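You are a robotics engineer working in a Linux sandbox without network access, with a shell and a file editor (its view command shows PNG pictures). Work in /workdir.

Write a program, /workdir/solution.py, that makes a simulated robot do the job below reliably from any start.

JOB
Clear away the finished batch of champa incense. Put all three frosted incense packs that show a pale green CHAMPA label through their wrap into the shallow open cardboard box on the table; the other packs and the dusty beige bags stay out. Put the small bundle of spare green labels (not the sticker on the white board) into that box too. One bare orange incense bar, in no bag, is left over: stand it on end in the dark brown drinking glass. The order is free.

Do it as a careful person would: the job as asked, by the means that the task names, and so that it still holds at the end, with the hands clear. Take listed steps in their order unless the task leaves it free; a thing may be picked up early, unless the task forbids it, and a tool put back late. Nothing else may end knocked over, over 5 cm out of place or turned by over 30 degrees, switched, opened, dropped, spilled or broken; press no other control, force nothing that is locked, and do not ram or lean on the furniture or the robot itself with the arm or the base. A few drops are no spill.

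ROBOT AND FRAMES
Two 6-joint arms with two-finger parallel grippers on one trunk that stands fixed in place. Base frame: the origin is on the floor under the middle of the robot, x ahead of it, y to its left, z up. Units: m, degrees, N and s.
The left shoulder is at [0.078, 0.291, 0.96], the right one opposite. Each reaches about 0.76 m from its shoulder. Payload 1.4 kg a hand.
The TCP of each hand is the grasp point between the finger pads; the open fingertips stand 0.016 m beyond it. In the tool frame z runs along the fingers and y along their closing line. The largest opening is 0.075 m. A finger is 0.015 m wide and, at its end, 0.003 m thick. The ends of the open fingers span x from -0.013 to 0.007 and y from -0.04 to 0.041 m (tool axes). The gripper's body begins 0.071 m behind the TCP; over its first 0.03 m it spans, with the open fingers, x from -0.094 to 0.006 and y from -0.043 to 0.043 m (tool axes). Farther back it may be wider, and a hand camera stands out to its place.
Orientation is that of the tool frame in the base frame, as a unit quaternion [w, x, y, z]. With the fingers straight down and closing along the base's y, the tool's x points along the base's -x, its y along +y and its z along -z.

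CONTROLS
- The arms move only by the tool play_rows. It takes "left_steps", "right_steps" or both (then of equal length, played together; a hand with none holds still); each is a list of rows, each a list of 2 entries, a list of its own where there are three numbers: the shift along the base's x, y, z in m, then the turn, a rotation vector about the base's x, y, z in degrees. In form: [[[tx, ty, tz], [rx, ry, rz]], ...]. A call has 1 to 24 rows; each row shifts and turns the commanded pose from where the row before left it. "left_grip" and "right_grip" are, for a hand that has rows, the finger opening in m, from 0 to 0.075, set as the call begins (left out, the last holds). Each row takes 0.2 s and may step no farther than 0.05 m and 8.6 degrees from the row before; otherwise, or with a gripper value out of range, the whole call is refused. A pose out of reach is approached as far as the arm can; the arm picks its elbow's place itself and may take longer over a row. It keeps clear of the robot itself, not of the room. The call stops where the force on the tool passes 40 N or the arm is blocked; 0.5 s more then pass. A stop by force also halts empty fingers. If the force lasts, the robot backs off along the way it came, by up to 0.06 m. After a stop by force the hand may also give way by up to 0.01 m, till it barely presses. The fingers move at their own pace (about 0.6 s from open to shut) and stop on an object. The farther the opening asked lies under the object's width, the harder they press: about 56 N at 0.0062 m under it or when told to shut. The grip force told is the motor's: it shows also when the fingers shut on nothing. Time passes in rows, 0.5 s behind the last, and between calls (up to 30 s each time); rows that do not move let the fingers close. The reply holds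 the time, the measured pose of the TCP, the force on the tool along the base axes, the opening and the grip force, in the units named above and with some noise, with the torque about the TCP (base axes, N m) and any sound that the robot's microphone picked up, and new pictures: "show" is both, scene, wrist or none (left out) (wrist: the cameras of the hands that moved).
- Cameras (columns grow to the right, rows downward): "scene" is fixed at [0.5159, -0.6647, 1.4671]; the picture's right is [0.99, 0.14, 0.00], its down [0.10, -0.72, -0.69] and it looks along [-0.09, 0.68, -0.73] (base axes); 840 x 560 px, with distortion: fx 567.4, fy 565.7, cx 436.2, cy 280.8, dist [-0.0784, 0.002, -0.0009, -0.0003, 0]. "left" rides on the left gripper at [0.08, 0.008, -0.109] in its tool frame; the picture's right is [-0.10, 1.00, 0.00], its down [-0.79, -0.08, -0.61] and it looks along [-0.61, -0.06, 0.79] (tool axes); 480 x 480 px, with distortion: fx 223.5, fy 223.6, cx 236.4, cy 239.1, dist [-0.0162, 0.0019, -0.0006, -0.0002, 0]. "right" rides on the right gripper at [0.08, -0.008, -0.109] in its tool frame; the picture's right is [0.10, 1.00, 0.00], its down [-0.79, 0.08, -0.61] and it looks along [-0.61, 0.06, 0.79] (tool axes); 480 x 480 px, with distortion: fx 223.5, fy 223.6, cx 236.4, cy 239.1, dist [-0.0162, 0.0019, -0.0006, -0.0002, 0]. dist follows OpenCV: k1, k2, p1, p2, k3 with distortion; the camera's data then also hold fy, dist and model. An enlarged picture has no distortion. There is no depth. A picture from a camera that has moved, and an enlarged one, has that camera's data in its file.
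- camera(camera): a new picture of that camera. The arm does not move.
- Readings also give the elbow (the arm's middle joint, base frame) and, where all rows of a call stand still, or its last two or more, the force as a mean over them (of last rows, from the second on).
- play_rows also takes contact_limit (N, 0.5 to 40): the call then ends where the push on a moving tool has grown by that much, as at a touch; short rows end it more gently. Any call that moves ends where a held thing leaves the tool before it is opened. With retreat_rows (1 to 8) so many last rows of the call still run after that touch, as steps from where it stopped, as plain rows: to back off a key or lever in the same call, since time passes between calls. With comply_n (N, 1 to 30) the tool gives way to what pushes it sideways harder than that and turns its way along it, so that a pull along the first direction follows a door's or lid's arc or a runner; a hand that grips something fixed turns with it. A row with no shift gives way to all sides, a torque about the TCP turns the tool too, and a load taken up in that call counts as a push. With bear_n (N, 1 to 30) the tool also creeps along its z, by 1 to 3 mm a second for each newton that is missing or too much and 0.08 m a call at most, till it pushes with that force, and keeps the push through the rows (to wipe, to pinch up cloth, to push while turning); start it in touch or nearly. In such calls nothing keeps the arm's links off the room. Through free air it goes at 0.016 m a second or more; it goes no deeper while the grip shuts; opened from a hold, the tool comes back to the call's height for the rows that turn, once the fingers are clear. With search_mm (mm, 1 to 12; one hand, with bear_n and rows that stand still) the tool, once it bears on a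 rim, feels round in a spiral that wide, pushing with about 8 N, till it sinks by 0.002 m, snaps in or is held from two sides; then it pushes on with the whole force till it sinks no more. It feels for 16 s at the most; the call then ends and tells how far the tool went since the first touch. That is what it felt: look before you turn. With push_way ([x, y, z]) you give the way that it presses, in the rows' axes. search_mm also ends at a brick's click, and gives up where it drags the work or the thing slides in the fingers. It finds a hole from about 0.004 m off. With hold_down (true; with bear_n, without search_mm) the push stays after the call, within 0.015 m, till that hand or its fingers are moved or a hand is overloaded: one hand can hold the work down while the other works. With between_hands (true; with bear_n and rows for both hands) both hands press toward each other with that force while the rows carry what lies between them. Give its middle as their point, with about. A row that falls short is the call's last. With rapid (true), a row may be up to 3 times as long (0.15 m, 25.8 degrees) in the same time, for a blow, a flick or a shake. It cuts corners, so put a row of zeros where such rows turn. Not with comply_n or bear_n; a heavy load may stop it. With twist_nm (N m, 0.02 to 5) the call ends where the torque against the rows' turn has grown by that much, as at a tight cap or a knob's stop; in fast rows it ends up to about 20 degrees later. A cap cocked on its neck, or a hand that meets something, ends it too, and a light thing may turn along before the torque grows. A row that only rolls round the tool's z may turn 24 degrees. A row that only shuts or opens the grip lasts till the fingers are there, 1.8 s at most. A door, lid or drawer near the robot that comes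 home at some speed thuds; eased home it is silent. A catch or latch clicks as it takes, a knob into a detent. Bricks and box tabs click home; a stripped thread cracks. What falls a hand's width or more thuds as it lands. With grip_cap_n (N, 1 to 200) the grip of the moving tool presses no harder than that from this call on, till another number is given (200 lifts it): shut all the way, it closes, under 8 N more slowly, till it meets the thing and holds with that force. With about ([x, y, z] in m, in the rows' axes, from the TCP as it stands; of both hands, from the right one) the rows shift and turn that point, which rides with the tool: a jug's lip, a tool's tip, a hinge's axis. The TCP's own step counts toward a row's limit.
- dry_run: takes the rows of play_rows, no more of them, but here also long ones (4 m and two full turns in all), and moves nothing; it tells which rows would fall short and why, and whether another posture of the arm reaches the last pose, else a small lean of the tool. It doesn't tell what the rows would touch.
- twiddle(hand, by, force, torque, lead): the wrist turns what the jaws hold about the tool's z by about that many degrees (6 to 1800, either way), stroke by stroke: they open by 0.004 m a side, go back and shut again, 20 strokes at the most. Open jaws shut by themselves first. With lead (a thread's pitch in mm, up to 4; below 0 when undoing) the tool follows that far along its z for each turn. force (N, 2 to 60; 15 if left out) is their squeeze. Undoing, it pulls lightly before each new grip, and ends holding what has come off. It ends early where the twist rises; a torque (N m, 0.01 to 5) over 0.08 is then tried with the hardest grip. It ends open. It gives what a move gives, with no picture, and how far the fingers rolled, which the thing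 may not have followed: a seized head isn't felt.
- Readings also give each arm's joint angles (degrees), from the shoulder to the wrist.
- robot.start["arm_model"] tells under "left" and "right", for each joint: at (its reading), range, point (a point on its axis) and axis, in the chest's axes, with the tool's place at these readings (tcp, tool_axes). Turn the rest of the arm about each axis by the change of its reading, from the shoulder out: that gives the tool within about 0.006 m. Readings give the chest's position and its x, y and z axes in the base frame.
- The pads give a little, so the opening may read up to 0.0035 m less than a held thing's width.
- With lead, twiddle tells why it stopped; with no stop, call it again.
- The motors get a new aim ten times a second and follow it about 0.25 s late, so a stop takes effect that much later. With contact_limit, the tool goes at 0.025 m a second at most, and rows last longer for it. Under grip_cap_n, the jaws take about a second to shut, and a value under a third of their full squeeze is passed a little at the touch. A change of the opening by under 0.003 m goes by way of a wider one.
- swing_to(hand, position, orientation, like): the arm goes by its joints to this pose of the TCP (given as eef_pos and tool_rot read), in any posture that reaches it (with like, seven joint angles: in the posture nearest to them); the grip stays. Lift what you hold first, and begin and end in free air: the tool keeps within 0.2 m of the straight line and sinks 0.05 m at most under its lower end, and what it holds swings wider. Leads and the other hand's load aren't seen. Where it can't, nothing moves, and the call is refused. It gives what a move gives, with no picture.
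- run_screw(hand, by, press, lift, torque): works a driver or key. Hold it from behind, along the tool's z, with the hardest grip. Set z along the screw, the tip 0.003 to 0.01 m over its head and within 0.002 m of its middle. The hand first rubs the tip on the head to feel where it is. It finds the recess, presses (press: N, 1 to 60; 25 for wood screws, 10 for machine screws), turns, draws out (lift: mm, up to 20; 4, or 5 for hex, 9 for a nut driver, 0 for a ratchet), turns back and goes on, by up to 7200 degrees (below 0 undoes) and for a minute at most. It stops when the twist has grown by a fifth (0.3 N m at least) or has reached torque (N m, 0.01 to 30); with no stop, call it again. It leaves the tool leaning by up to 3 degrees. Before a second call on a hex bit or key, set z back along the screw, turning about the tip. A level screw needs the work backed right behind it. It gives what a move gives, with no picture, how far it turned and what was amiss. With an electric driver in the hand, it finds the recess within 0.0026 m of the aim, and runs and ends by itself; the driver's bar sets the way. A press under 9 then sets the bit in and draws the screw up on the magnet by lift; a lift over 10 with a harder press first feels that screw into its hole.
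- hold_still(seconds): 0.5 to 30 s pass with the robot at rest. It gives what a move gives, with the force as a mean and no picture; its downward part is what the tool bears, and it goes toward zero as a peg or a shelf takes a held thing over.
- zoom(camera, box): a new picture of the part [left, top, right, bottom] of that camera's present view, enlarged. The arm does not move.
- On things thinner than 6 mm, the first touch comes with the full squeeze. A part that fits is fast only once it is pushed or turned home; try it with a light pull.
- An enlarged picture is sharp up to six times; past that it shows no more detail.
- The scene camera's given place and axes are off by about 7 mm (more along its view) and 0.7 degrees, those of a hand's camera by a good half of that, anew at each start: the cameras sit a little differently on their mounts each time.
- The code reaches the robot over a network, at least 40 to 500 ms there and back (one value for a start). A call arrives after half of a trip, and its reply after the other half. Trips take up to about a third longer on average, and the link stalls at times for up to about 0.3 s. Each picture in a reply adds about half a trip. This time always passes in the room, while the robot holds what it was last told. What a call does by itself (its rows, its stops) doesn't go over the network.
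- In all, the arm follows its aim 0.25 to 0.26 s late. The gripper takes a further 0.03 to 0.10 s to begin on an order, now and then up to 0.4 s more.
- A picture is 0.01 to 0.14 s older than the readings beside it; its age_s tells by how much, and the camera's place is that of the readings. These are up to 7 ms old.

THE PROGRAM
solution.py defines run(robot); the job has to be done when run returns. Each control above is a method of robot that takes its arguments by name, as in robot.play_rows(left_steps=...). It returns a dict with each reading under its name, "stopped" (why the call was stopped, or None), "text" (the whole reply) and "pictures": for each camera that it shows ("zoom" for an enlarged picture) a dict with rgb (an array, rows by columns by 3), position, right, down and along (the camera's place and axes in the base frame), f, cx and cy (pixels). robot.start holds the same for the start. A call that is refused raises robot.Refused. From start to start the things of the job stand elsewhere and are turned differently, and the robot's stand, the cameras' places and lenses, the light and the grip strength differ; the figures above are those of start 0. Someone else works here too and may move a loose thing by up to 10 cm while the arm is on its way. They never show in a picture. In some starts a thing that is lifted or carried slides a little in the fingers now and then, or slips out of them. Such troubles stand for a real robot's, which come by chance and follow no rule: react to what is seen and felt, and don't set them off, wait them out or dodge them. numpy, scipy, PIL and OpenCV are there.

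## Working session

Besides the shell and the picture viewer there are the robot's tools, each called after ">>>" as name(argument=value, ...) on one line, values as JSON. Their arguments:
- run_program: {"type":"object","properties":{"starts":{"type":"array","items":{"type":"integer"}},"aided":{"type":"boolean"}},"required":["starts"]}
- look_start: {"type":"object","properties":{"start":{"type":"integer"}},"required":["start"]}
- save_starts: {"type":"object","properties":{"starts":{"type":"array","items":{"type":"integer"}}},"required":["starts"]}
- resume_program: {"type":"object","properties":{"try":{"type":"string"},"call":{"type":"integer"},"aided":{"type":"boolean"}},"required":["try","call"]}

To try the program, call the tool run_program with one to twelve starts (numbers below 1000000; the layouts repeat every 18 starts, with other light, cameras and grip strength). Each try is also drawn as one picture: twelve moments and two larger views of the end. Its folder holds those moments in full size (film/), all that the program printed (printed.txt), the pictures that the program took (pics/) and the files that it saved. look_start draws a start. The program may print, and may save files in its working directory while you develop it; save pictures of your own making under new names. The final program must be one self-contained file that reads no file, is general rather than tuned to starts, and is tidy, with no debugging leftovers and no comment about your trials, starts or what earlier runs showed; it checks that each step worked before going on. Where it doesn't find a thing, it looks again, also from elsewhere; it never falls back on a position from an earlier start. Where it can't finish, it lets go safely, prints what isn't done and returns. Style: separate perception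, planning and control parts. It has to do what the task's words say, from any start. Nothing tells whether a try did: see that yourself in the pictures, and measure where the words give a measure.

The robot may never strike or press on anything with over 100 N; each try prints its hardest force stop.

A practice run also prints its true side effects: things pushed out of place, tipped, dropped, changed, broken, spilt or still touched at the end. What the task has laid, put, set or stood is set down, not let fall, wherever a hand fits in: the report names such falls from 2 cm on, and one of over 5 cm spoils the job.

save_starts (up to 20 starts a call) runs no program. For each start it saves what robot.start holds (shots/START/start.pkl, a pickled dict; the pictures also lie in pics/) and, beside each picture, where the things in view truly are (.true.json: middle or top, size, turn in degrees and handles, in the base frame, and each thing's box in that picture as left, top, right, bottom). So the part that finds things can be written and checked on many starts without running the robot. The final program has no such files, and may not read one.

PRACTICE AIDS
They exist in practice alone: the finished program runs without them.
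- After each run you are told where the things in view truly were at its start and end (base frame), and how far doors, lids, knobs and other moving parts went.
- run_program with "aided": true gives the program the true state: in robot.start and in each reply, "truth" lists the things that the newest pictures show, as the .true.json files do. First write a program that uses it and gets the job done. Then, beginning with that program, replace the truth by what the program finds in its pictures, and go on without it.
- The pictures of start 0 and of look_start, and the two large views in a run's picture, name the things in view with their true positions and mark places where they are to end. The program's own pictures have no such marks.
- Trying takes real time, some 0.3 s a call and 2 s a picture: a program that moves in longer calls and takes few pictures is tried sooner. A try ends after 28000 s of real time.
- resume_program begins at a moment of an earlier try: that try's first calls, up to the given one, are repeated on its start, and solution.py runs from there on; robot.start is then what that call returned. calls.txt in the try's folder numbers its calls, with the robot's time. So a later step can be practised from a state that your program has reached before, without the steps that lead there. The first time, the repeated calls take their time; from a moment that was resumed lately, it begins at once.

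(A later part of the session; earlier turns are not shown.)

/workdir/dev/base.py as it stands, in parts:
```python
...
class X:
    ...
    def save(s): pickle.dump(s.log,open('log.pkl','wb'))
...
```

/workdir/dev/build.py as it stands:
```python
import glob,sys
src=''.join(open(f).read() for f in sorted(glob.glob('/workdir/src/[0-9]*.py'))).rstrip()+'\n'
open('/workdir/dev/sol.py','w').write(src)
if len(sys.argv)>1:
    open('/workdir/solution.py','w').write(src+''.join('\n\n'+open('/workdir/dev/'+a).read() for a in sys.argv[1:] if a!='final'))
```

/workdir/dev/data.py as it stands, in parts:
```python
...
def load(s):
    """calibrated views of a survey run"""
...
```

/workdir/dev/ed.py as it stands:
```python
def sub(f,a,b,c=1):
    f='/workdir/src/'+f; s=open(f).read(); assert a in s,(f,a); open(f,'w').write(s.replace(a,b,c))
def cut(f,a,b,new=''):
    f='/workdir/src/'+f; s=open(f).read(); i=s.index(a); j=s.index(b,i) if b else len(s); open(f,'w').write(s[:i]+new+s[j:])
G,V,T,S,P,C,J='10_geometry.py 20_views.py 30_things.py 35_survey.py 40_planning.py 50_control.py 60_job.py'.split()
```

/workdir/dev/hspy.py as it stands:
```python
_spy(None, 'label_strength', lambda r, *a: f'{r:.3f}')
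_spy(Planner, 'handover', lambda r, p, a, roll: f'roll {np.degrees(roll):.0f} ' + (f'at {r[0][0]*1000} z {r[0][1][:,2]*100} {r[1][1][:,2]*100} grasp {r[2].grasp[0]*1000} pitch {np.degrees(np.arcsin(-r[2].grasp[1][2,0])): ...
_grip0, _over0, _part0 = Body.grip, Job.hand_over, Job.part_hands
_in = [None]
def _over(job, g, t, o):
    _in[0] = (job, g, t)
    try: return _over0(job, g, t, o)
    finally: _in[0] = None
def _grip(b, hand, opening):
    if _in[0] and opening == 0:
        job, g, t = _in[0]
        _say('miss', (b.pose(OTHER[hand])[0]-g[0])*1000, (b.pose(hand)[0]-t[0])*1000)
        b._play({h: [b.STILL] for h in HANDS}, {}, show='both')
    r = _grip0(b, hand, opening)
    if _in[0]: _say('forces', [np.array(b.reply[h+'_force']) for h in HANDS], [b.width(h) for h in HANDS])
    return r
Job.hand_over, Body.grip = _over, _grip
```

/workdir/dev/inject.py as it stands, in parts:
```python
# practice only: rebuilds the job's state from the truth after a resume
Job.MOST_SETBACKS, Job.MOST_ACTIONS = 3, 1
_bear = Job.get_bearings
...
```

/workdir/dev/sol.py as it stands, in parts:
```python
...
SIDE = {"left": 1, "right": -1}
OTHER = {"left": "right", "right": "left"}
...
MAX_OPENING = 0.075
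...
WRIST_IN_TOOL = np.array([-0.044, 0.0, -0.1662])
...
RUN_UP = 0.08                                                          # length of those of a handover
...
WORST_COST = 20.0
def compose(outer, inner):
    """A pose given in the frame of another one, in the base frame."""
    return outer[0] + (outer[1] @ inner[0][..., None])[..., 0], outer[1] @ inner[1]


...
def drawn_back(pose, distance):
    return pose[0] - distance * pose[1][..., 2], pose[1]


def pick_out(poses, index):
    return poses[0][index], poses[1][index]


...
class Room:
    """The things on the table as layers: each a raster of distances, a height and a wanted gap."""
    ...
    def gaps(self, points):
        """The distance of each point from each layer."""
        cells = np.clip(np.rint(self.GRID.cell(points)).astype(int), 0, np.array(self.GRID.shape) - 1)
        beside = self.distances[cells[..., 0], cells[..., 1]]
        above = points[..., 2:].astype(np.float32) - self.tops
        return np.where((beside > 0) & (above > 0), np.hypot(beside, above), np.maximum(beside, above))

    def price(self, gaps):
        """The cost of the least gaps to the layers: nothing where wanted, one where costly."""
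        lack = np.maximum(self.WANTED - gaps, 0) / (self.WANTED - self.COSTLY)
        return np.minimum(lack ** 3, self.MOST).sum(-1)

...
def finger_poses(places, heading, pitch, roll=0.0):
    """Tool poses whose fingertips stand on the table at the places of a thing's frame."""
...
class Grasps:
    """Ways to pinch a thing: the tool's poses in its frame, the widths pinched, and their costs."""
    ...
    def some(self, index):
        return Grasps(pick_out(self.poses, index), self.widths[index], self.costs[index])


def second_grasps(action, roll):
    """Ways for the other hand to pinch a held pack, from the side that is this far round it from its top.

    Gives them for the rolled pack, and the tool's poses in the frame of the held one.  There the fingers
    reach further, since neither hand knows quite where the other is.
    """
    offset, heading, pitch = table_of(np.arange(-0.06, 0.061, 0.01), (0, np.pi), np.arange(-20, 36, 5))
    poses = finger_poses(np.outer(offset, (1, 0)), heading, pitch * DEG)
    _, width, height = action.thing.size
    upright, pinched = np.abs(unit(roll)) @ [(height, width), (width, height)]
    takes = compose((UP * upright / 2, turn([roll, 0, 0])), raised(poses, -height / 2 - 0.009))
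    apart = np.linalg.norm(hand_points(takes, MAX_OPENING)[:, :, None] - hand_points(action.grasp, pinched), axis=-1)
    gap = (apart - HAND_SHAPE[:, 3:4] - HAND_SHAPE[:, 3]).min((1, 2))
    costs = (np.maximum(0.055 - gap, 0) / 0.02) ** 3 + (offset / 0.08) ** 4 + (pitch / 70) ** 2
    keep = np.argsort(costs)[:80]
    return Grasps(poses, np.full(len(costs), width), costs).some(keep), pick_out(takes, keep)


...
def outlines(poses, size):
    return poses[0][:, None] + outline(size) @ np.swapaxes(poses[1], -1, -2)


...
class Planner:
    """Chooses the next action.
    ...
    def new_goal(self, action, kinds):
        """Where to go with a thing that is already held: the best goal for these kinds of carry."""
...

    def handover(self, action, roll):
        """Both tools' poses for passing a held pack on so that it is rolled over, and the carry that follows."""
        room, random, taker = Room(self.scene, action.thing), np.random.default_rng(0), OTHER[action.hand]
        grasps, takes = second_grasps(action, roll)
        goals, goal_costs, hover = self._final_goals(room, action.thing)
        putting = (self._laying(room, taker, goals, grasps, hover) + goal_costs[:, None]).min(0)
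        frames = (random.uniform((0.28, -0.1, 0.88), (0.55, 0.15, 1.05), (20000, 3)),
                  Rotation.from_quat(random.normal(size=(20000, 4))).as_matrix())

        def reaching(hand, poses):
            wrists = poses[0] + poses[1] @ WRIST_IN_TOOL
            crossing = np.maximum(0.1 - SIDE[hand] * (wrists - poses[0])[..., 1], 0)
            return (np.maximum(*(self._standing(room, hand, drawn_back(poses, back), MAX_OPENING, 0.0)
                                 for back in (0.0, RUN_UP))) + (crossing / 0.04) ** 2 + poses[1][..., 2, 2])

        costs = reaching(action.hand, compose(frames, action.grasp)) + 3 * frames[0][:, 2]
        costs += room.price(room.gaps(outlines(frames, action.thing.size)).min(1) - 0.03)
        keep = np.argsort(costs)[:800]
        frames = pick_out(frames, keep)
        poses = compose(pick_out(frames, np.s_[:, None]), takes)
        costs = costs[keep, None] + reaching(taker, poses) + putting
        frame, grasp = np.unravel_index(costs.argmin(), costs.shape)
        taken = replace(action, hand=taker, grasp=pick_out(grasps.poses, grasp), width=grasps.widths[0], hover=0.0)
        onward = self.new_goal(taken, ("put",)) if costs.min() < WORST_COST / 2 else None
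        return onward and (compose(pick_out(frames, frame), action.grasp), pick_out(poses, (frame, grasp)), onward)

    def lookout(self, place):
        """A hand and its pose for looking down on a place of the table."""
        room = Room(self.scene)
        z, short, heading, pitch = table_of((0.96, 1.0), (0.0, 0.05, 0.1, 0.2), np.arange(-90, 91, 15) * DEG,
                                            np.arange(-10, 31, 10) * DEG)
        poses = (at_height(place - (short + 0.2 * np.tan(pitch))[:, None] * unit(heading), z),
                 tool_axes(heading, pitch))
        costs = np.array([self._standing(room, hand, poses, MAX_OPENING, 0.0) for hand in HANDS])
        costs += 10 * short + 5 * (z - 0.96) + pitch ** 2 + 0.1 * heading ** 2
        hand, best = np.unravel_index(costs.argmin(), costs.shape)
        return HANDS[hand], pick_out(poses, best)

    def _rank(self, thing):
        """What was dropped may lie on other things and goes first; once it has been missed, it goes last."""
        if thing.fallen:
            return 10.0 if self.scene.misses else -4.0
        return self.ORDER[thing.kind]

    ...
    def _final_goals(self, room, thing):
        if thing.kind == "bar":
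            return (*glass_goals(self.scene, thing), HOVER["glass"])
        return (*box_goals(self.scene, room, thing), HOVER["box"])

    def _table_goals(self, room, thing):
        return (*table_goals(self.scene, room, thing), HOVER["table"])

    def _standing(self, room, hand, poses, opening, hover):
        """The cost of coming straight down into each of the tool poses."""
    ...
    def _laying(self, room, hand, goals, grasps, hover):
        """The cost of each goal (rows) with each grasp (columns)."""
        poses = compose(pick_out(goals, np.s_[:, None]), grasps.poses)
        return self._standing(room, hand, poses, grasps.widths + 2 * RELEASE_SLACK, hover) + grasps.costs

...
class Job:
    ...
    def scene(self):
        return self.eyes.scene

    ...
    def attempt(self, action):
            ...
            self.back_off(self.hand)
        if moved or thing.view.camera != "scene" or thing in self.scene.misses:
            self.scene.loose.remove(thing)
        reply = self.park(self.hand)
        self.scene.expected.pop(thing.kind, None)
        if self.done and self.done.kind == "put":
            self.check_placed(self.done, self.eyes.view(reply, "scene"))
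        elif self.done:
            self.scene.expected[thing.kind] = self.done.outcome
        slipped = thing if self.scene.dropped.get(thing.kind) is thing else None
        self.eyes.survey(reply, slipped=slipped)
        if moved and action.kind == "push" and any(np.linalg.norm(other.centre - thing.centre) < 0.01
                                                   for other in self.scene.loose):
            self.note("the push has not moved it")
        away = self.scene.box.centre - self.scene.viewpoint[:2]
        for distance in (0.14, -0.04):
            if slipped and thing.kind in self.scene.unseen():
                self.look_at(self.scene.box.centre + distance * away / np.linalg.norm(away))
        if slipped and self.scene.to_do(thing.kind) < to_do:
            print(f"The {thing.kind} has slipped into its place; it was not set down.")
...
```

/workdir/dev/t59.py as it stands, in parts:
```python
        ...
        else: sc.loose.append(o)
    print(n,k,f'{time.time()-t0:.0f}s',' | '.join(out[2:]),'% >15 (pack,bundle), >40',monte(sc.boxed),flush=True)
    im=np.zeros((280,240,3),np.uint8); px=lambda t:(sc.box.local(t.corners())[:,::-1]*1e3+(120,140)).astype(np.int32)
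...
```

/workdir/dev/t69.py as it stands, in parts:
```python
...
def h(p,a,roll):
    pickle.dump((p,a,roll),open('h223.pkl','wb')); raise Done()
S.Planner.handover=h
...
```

```bash
cd /workdir/dev; python - <<'E'
from ed import *
sub(P,'''    keep = np.argsort(costs)[:80]
    return Grasps(poses, np.full(len(costs), width), costs).some(keep), pick_out(takes, keep)
''','''    return Grasps(poses, np.full(len(costs), width), costs), takes
''')
cut(P,'    def handover(self','    def lookout','''    def handover(self, action, roll):
        """Both tools' poses for passing a held pack on so that it is rolled over, and the carry that follows."""
        thing, taker = action.thing, OTHER[action.hand]
        room, (grasps, takes) = Room(self.scene, thing), second_grasps(action, roll)
        put, shift = ((self._laying(room, taker, goals, grasps, hover) + costs[:, None]).min(0, initial=np.inf)
                      for goals, costs, hover in (self._final_goals(room, thing), self._table_goals(room, thing)))
        later = np.minimum(put, shift + self.DETOUR)
        good = np.argsort(later)[:150]
        frames, costs = self._offers(room, action)
        poses = compose(pick_out(frames, np.s_[:, None]), pick_out(takes, good))
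        costs = costs[:, None] + self._meeting(room, taker, poses) + later[good]
        if costs.min() > 0.6 * WORST_COST:
            return None
        frame, take = np.unravel_index(costs.argmin(), costs.shape)
        grasp = good[take]
        taken = replace(action, hand=taker, grasp=pick_out(grasps.poses, grasp), width=thing.size[1], hover=0.0)
        onward = self.new_goal(taken, ("put" if later[grasp] == put[grasp] else "shift",))
        return compose(pick_out(frames, frame), action.grasp), pick_out(poses, (frame, take)), onward

''')
sub(P,'''    def _rank(self, thing):''','''    def _offers(self, room, action):
        """Poses of a held thing in which it is held out to the other hand, and their costs."""
        random = np.random.default_rng(0)
        frames = (random.uniform((0.28, -0.12, 0.88), (0.55, 0.15, 1.05), (60000, 3)),
                  Rotation.from_quat(random.normal(size=(60000, 4))).as_matrix())
        costs = self._meeting(room, action.hand, compose(frames, action.grasp)) + 3 * frames[0][:, 2]
        keep = np.argsort(costs)[:2500]
        frames = pick_out(frames, keep)
        return frames, costs[keep] + room.price(room.gaps(outlines(frames, action.thing.size)).min(1) - 0.03)

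    def _meeting(self, room, hand, poses):
        """The cost of moving along the fingers into each tool pose, with the wrist on its own side."""
        cost = np.maximum(*(self._standing(room, hand, drawn_back(poses, back), MAX_OPENING, 0.0)
                            for back in (0.0, RUN_UP)))
        crossing = np.maximum(0.1 - SIDE[hand] * (poses[1] @ WRIST_IN_TOOL)[..., 1], 0)
        return cost + (crossing / 0.04) ** 2 + poses[1][..., 2, 2]

    def _rank(self, thing):''')
sub(J,'''            self.scene.expected[thing.kind] = self.done.outcome
''','''            self.scene.expected[thing.kind] = self.done.outcome
            if self.done.hand != action.hand:            # which way up it lies now has yet to be seen
                self.scene.dropped[thing.kind] = thing
''')
E
python build.py; cat > t71.py <<'E'
import pickle, sol as S, numpy as np, inspect, textwrap, sys, time
np.set_printoptions(precision=1,suppress=True,linewidth=200)
p,a,roll=pickle.load(open('h223.pkl','rb'))
src=textwrap.dedent(inspect.getsource(S.Planner.handover)).replace('    if costs.min() > ','    print(f"put {put.min():.1f} shift {shift.min():.1f} total {costs.min():.1f} n {np.isfinite(costs).sum()}",end=" ")\n    if costs.min() > ')
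exec(src,S.__dict__)
for r in (180,90,-90):
  for pitch,off in ((27,0.024),(3,0),(21,0),(21,-0.024),(39,0.012)):
    g=S.pick_out(S.finger_poses(np.array([[off,0]]),np.zeros(1),np.radians([pitch])),0)
    print(r,pitch,off,end=': '); t0=time.time()
    x=S.handover(p,S.replace(a,hand=sys.argv[1],grasp=a.grasp if pitch==27 else g),np.radians(r)); print(x and (x[2].kind,round(x[2].cost,1),x[2].grasp[0]*1000), f'{time.time()-t0:.0f}s',flush=True)
E
(python t71.py left > o0.txt 2>&1 & python t71.py right > o1.txt 2>&1; wait); cat o0.txt o1.txt
```

```text
180 27 0.024: put 0.3 shift 0.1 total 3.4 n 1744 ('put', np.float64(0.2), array([58.8,  0. , 17.1])) 5s
180 3 0: put 0.6 shift 0.4 total 5.1 n 135 ('put', np.float64(0.3), array([-53.2,  -0. ,  15.4])) 5s
180 21 0: put 0.6 shift 0.5 total 4.5 n 997 ('put', np.float64(0.2), array([58.8,  0. , 17.1])) 5s
180 21 -0.024: put 0.3 shift 0.1 total 3.7 n 1051 ('put', np.float64(0.2), array([58.8,  0. , 17.1])) 5s
180 39 0.012: put 1.2 shift 0.9 total 4.5 n 4881 ('shift', np.float64(0.0), array([-61.2,   0. ,  17.1])) 5s
90 27 0.024: put 1.5 shift 0.4 total 2.9 n 77479 ('shift', np.float64(0.0), array([60.4,  0. , 17. ])) 7s
90 3 0: put 2.0 shift 0.7 total 3.2 n 54597 ('put', np.float64(0.8), array([-66.8,  -0. ,  15.4])) 7s
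90 21 0: put 7.3 shift 4.7 total 7.2 n 69207 ('shift', np.float64(0.0), array([61.2,  0. , 17.1])) 7s
90 21 -0.024: put 2.6 shift 0.9 total 3.5 n 76590 ('shift', np.float64(0.0), array([61.2,  0. , 17.1])) 7s
90 39 0.012: put 3.0 shift 1.6 total 4.2 n 85012 ('shift', np.float64(0.0), array([59.6,  0. , 16.8])) 8s
-90 27 0.024: put 1.5 shift 0.4 total 3.3 n 4139 ('put', np.float64(0.4), array([66.2, -0. , 15.9])) 5s
-90 3 0: put 2.0 shift 0.7 total 4.2 n 4923 ('shift', np.float64(0.0), array([-57.2,  -0. ,  16.3])) 5s
-90 21 0: put 7.3 shift 4.7 total 9.1 n 4884 ('put', np.float64(0.8), array([66.8, -0. , 15.4])) 5s
-90 21 -0.024: put 2.6 shift 0.9 total 4.4 n 4094 ('put', np.float64(0.8), array([66.8, -0. , 15.4])) 5s
-90 39 0.012: put 3.0 shift 1.6 total 5.0 n 3632 ('put', np.float64(0.8), array([66.8, -0. , 15.4])) 5s
180 27 0.024: put 1.0 shift 0.1 total 4.7 n 1704 ('shift', np.float64(0.0), array([60.4, -0. , 16.8])) 4s
180 3 0: put 1.2 shift 0.4 total 5.4 n 108 ('shift', np.float64(0.0), array([-53.2,  -0. ,  15.4])) 3s
180 21 0: put 1.3 shift 0.5 total 5.3 n 848 ('put', np.float64(0.6), array([-66.8,  -0. ,  15.4])) 3s
180 21 -0.024: put 1.0 shift 0.1 total 5.0 n 1058 ('shift', np.float64(0.0), array([59.6,  0. , 17. ])) 3s
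180 39 0.012: put 1.7 shift 0.9 total 4.7 n 3822 ('shift', np.float64(0.0), array([-61.2,   0. ,  17.1])) 3s
90 27 0.024: put 1.4 shift 0.4 total 3.0 n 4415 ('put', np.float64(0.6), array([66.8, -0. , 15.4])) 4s
90 3 0: put 1.8 shift 0.7 total 3.9 n 5283 ('shift', np.float64(0.0), array([-58.8,  -0. ,  16.5])) 4s
90 21 0: put 7.1 shift 4.7 total 8.6 n 5524 ('put', np.float64(0.6), array([66.8, -0. , 15.4])) 4s
90 21 -0.024: put 2.4 shift 0.9 total 3.9 n 5009 ('put', np.float64(0.6), array([66.8, -0. , 15.4])) 4s
90 39 0.012: put 2.8 shift 1.6 total 4.6 n 4091 ('put', np.float64(0.6), array([66.8, -0. , 15.4])) 4s
-90 27 0.024: put 1.4 shift 0.4 total 3.0 n 74089 ('shift', np.float64(0.0), array([59.6,  0. , 16.8])) 6s
-90 3 0: put 1.8 shift 0.7 total 3.0 n 56342 ('put', np.float64(0.6), array([-66.8,  -0. ,  15.4])) 5s
-90 21 0: put 7.1 shift 4.7 total 7.4 n 69126 ('shift', np.float64(0.0), array([61.2,  0. , 17.1])) 6s
-90 21 -0.024: put 2.4 shift 0.9 total 3.6 n 70382 ('shift', np.float64(0.0), array([61.2,  0. , 17.1])) 6s
-90 39 0.012: put 2.8 shift 1.6 total 4.2 n 80611 ('shift', np.float64(0.0), array([59.6,  0. , 16.8])) 6s
```

```bash
cd /workdir/dev; sed -i 's/Job.MOST_SETBACKS, Job.MOST_ACTIONS = 3, 1/Job.MOST_SETBACKS, Job.MOST_ACTIONS = 3, 2/' inject.py; python build.py log.py inject.py hspy.py; python -m py_compile ../solution.py
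```

```text
(no output)
```

>>> resume_program(try="025_start223", call=66, aided=true)

```text
start 223: the program ran to its end; ended at 350 s after 55 calls; force stops 0; side effects: none; picture: runs/031_start223/film.png
truly, at the start (base frame, m): incense bar middle [0.304, 0.036, 0.755], turned 2.0 degrees; tumbler top [0.631, -0.11, 0.754], turned 118.0 degrees; incense pack middle [0.428, 0.115, 0.757], turned -96.0 degrees; order box top [0.392, -0.246, 0.754], turned 19.0 degrees; incense pack middle [0.436, 0.151, 0.758], turned -97.0 degrees; bundle of champa labels middle [0.613, 0.139, 0.755], turned 158.0 degrees; incense pack middle [0.422, 0.192, 0.757], turned -97.0 degrees; tape strip middle [0.25, 0.035, 0.75], turned -90.0 degrees; open order box middle [0.392, -0.246, 0.785], turned 19.0 degrees; tape strip middle [0.25, -0.021, 0.75], turned -84.0 degrees; label slip middle [0.479, 0.065, 0.751]; incense pack middle [0.415, 0.263, 0.757], turned -107.0 degrees; incense pack middle [0.419, 0.302, 0.763], turned -106.0 degrees; dark brown glass tumbler middle [0.631, -0.11, 0.813], turned 118.0 degrees; incense pack middle [0.415, 0.342, 0.761], turned -106.0 degrees; packing tape roll middle [0.387, -0.471, 0.774], turned -90.0 degrees
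truly, at the end (base frame, m): incense bar middle [0.637, -0.111, 0.839], turned -42.0 degrees; tumbler top [0.631, -0.11, 0.754], turned 118.0 degrees; incense pack middle [0.407, -0.218, 0.761], turned 17.0 degrees; order box top [0.391, -0.246, 0.754], turned 19.0 degrees; incense pack middle [0.363, -0.246, 0.762], turned 18.0 degrees; bundle of champa labels middle [0.613, 0.139, 0.755], turned 158.0 degrees; incense pack middle [0.422, 0.193, 0.757], turned -96.0 degrees; packing tape roll middle [0.387, -0.471, 0.774], turned -90.0 degrees; new cellophane bag middle [0.399, 0.427, 0.755]; sealed bundle of cellophane bags middle [0.404, 0.421, 0.752]; crumpled empty bag middle [0.398, 0.552, 0.762]; incense pack middle [0.415, 0.342, 0.761], turned -106.0 degrees; open order box middle [0.391, -0.246, 0.785], turned 19.0 degrees; incense pack middle [0.419, 0.302, 0.763], turned -106.0 degrees; crumpled empty bag middle [0.459, 0.482, 0.757]; incense pack middle [0.415, 0.263, 0.757], turned -107.0 degrees
Not done: pack.
Not done: bundle.
```

```bash
cd /workdir; cut -c1-200 runs/031_start223/trace.txt | grep -v '^   #' | grep -v find_holders | sed -n '/injected/,$p'; python - <<'E'
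from PIL import Image
import glob,os
d='runs/031_start223/pics/'
fs=sorted(glob.glob(d+'*_scene.png'))
both=[f for f in fs if os.path.exists(f.replace('scene','left')) and os.path.exists(f.replace('scene','right'))][-1]
only=[f for f in fs if not os.path.exists(f.replace('scene','left')) and not os.path.exists(f.replace('scene','right'))]
print(both,only)
o=lambda n: Image.open(n).convert('RGB')
W=Image.new('RGB',(1260,840))
for k,f in enumerate((only[1],both,only[-2],only[-1])): W.paste(o(f).resize((630,420),Image.LANCZOS),(k%2*630,k//2*420))
W.save('pics/v.png')
E
```

```text
injected pack [421. 191.] -4 s0.71 | bundle [607. 139.] 67 s0.51 | pack [405. 137.] 3 s0.62 F boxed pack [ 362. -247.] 108 s1.00 z755 tilt 0
next_action ==== put pack [405. 137.] 3 s0.62 F right pitch 27 at [375. 136. 766.] open 54 to [ 407. -196.  770.] cost 1.4
locate n 77 shift [ 1. -2. -4.] own [0.0, 0.4, 0.1, -0.1, 0.6, -0.3]
confirm pack [405. 137.] 3 s0.62 F | wrist: None like 0.81 0.96
touch_down height 0.8 off [1. 0. 1.]
label_strength 0.002
new_goal ==== shift pack [405. 137.] 3 s0.62 F left pitch -10 at [465. 140. 767.] open 54 to [369.  59. 767.] cost 0.0
handover roll 180 at [ 371. -119. 1029.] z [ 13.  84. -52.] [ 11. -99.  -5.] grasp [60. -0. 17.] pitch -10
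miss [-0. -1.  0.] [-0.  1.  2.]
forces [array([-2.,  3.,  1.]), array([ 3., -2.,  0.])] [0.0361, 0.0357]
forces [array([-2.,  2.,  1.]), array([ 3., -1.,  1.])] [0.036, 0.0749]
locate n 95 shift [ 8.  1. -5.] own [-0.6, 1.0, -0.9, -0.9, 0.1, -0.5]
touch_down height -6.7 off [-1. -1. -7.]
find_fallen scene pack [434.  66.] 6 s0.82 F
survey box [ 392. -247.] -71 s0.69 | glass [ 630. -110.] 0 s0.70 | bowl [ 384. -479.] 0 s0.89 | bowl [606. 237.] 0 s0.86 | bundle [607. 139.] 67 s0.51 | pack [434.  66.] 6 s0.82 F | pack [421. 191.] -
next_action ==== put pack [434.  66.] 6 s0.82 F right pitch 15 at [418.  65. 766.] open 70 to [ 411. -209.  770.] cost 0.5
locate n 103 shift [ 1. -1.  1.] own [-0.1, -0.0, -0.1, 0.1, 0.0, -0.2]
confirm pack [434.  68.] 6 s0.82 F | wrist: pack [434.  68.] 6 s0.68 like 0.89 0.95
touch_down height 1.5 off [-1.  0.  2.]
label_strength 0.070
locate n 80 shift [8. 3. 1.] own [0.0, 0.6, -1.2, -0.6, -0.2, -0.3]
touch_down height 11.2 off [-9. -3. 11.]
covers_box_floor 0.7924137931034483
survey box [ 392. -248.] -70 s0.85 | glass [ 630. -110.] 0 s0.70 | bowl [ 386. -480.] 0 s0.89 | bowl [607. 237.] 0 s0.86 | bundle [607. 139.] 67 s0.51 | pack [421. 191.] -4 s0.71
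runs/031_start223/pics/112_scene.png ['runs/031_start223/pics/086_scene.png', 'runs/031_start223/pics/090_scene.png', 'runs/031_start223/pics/117_scene.png', 'runs/031_start223/pics/124_scene.png', 'runs/031_start223/pics/144_scene.png']
```

View /workdir/pics/v.png

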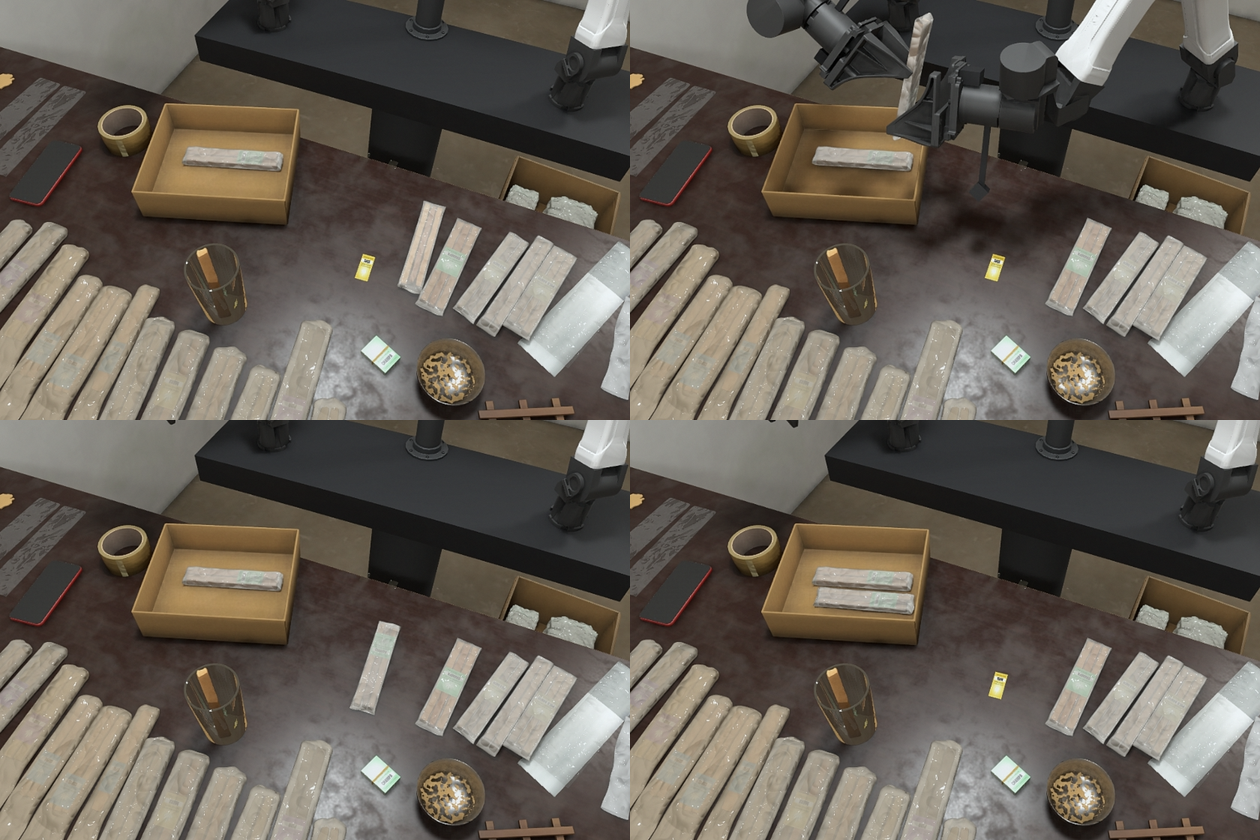

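```bash
cd /workdir/dev; python - <<'E'
from ed import *
sub(J,'''            if self.done.hand != action.hand:            # which way up it lies now has yet to be seen
                self.scene.dropped[thing.kind] = thing
''','''            if thing.kind == "pack" and thing.fallen and self.done.kind == "shift":
                self.scene.dropped[thing.kind] = thing   # which way up it lies now has yet to be seen
''')
E
cat ../src/00_head.py; python build.py; python build.py final; awk 'length>120' ../solution.py | head; python -m pyflakes ../solution.py 2>&1 | head; timeout 100 python fake.py 22 2>&1 | tail -12 | cut -c1-160; grep -nE 'trial|debug|start [0-9]|open\(|truth' ../solution.py | head; wc -l ../solution.py
```

```text
"""Clear away a batch of champa incense.

The three CHAMPA packs and the bundle of spare labels go into the cardboard box, and the bare
bar is stood on end in the glass.  The file has five parts: geometry, perception, planning,
control and the job itself.  Lengths are in metres and angles in radians unless a name says
otherwise; all poses are in the robot's base frame.
"""
import contextlib
import copy
import itertools
from dataclasses import dataclass, field, replace

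import cv2
import numpy as np
from scipy import ndimage
from scipy.optimize import least_squares
from scipy.spatial.transform import Rotation

cv2.setNumThreads(1)

python3.13: No module named pyflakes
The job cannot go on: list index out of range.
Not done: bar.
Not done: pack.
Not done: bundle.
2319 ../solution.py
```

```bash
cd /workdir/dev; grep -n argv fake.py; timeout 70 python fake.py 22 25 2>&1 | tail -8 | cut -c1-160; cp ../solution.py final_f.py; cp -r ../src src_032; cmp ../solution.py sol.py
```

```text
5:L=pickle.load(open(glob.glob(f'/workdir/runs/00[67]_start{sys.argv[1]}/log.pkl')[0],'rb'))
11:        if s.n>int(sys.argv[2]): raise SystemExit
Another try is needed: the push has not moved it.
```

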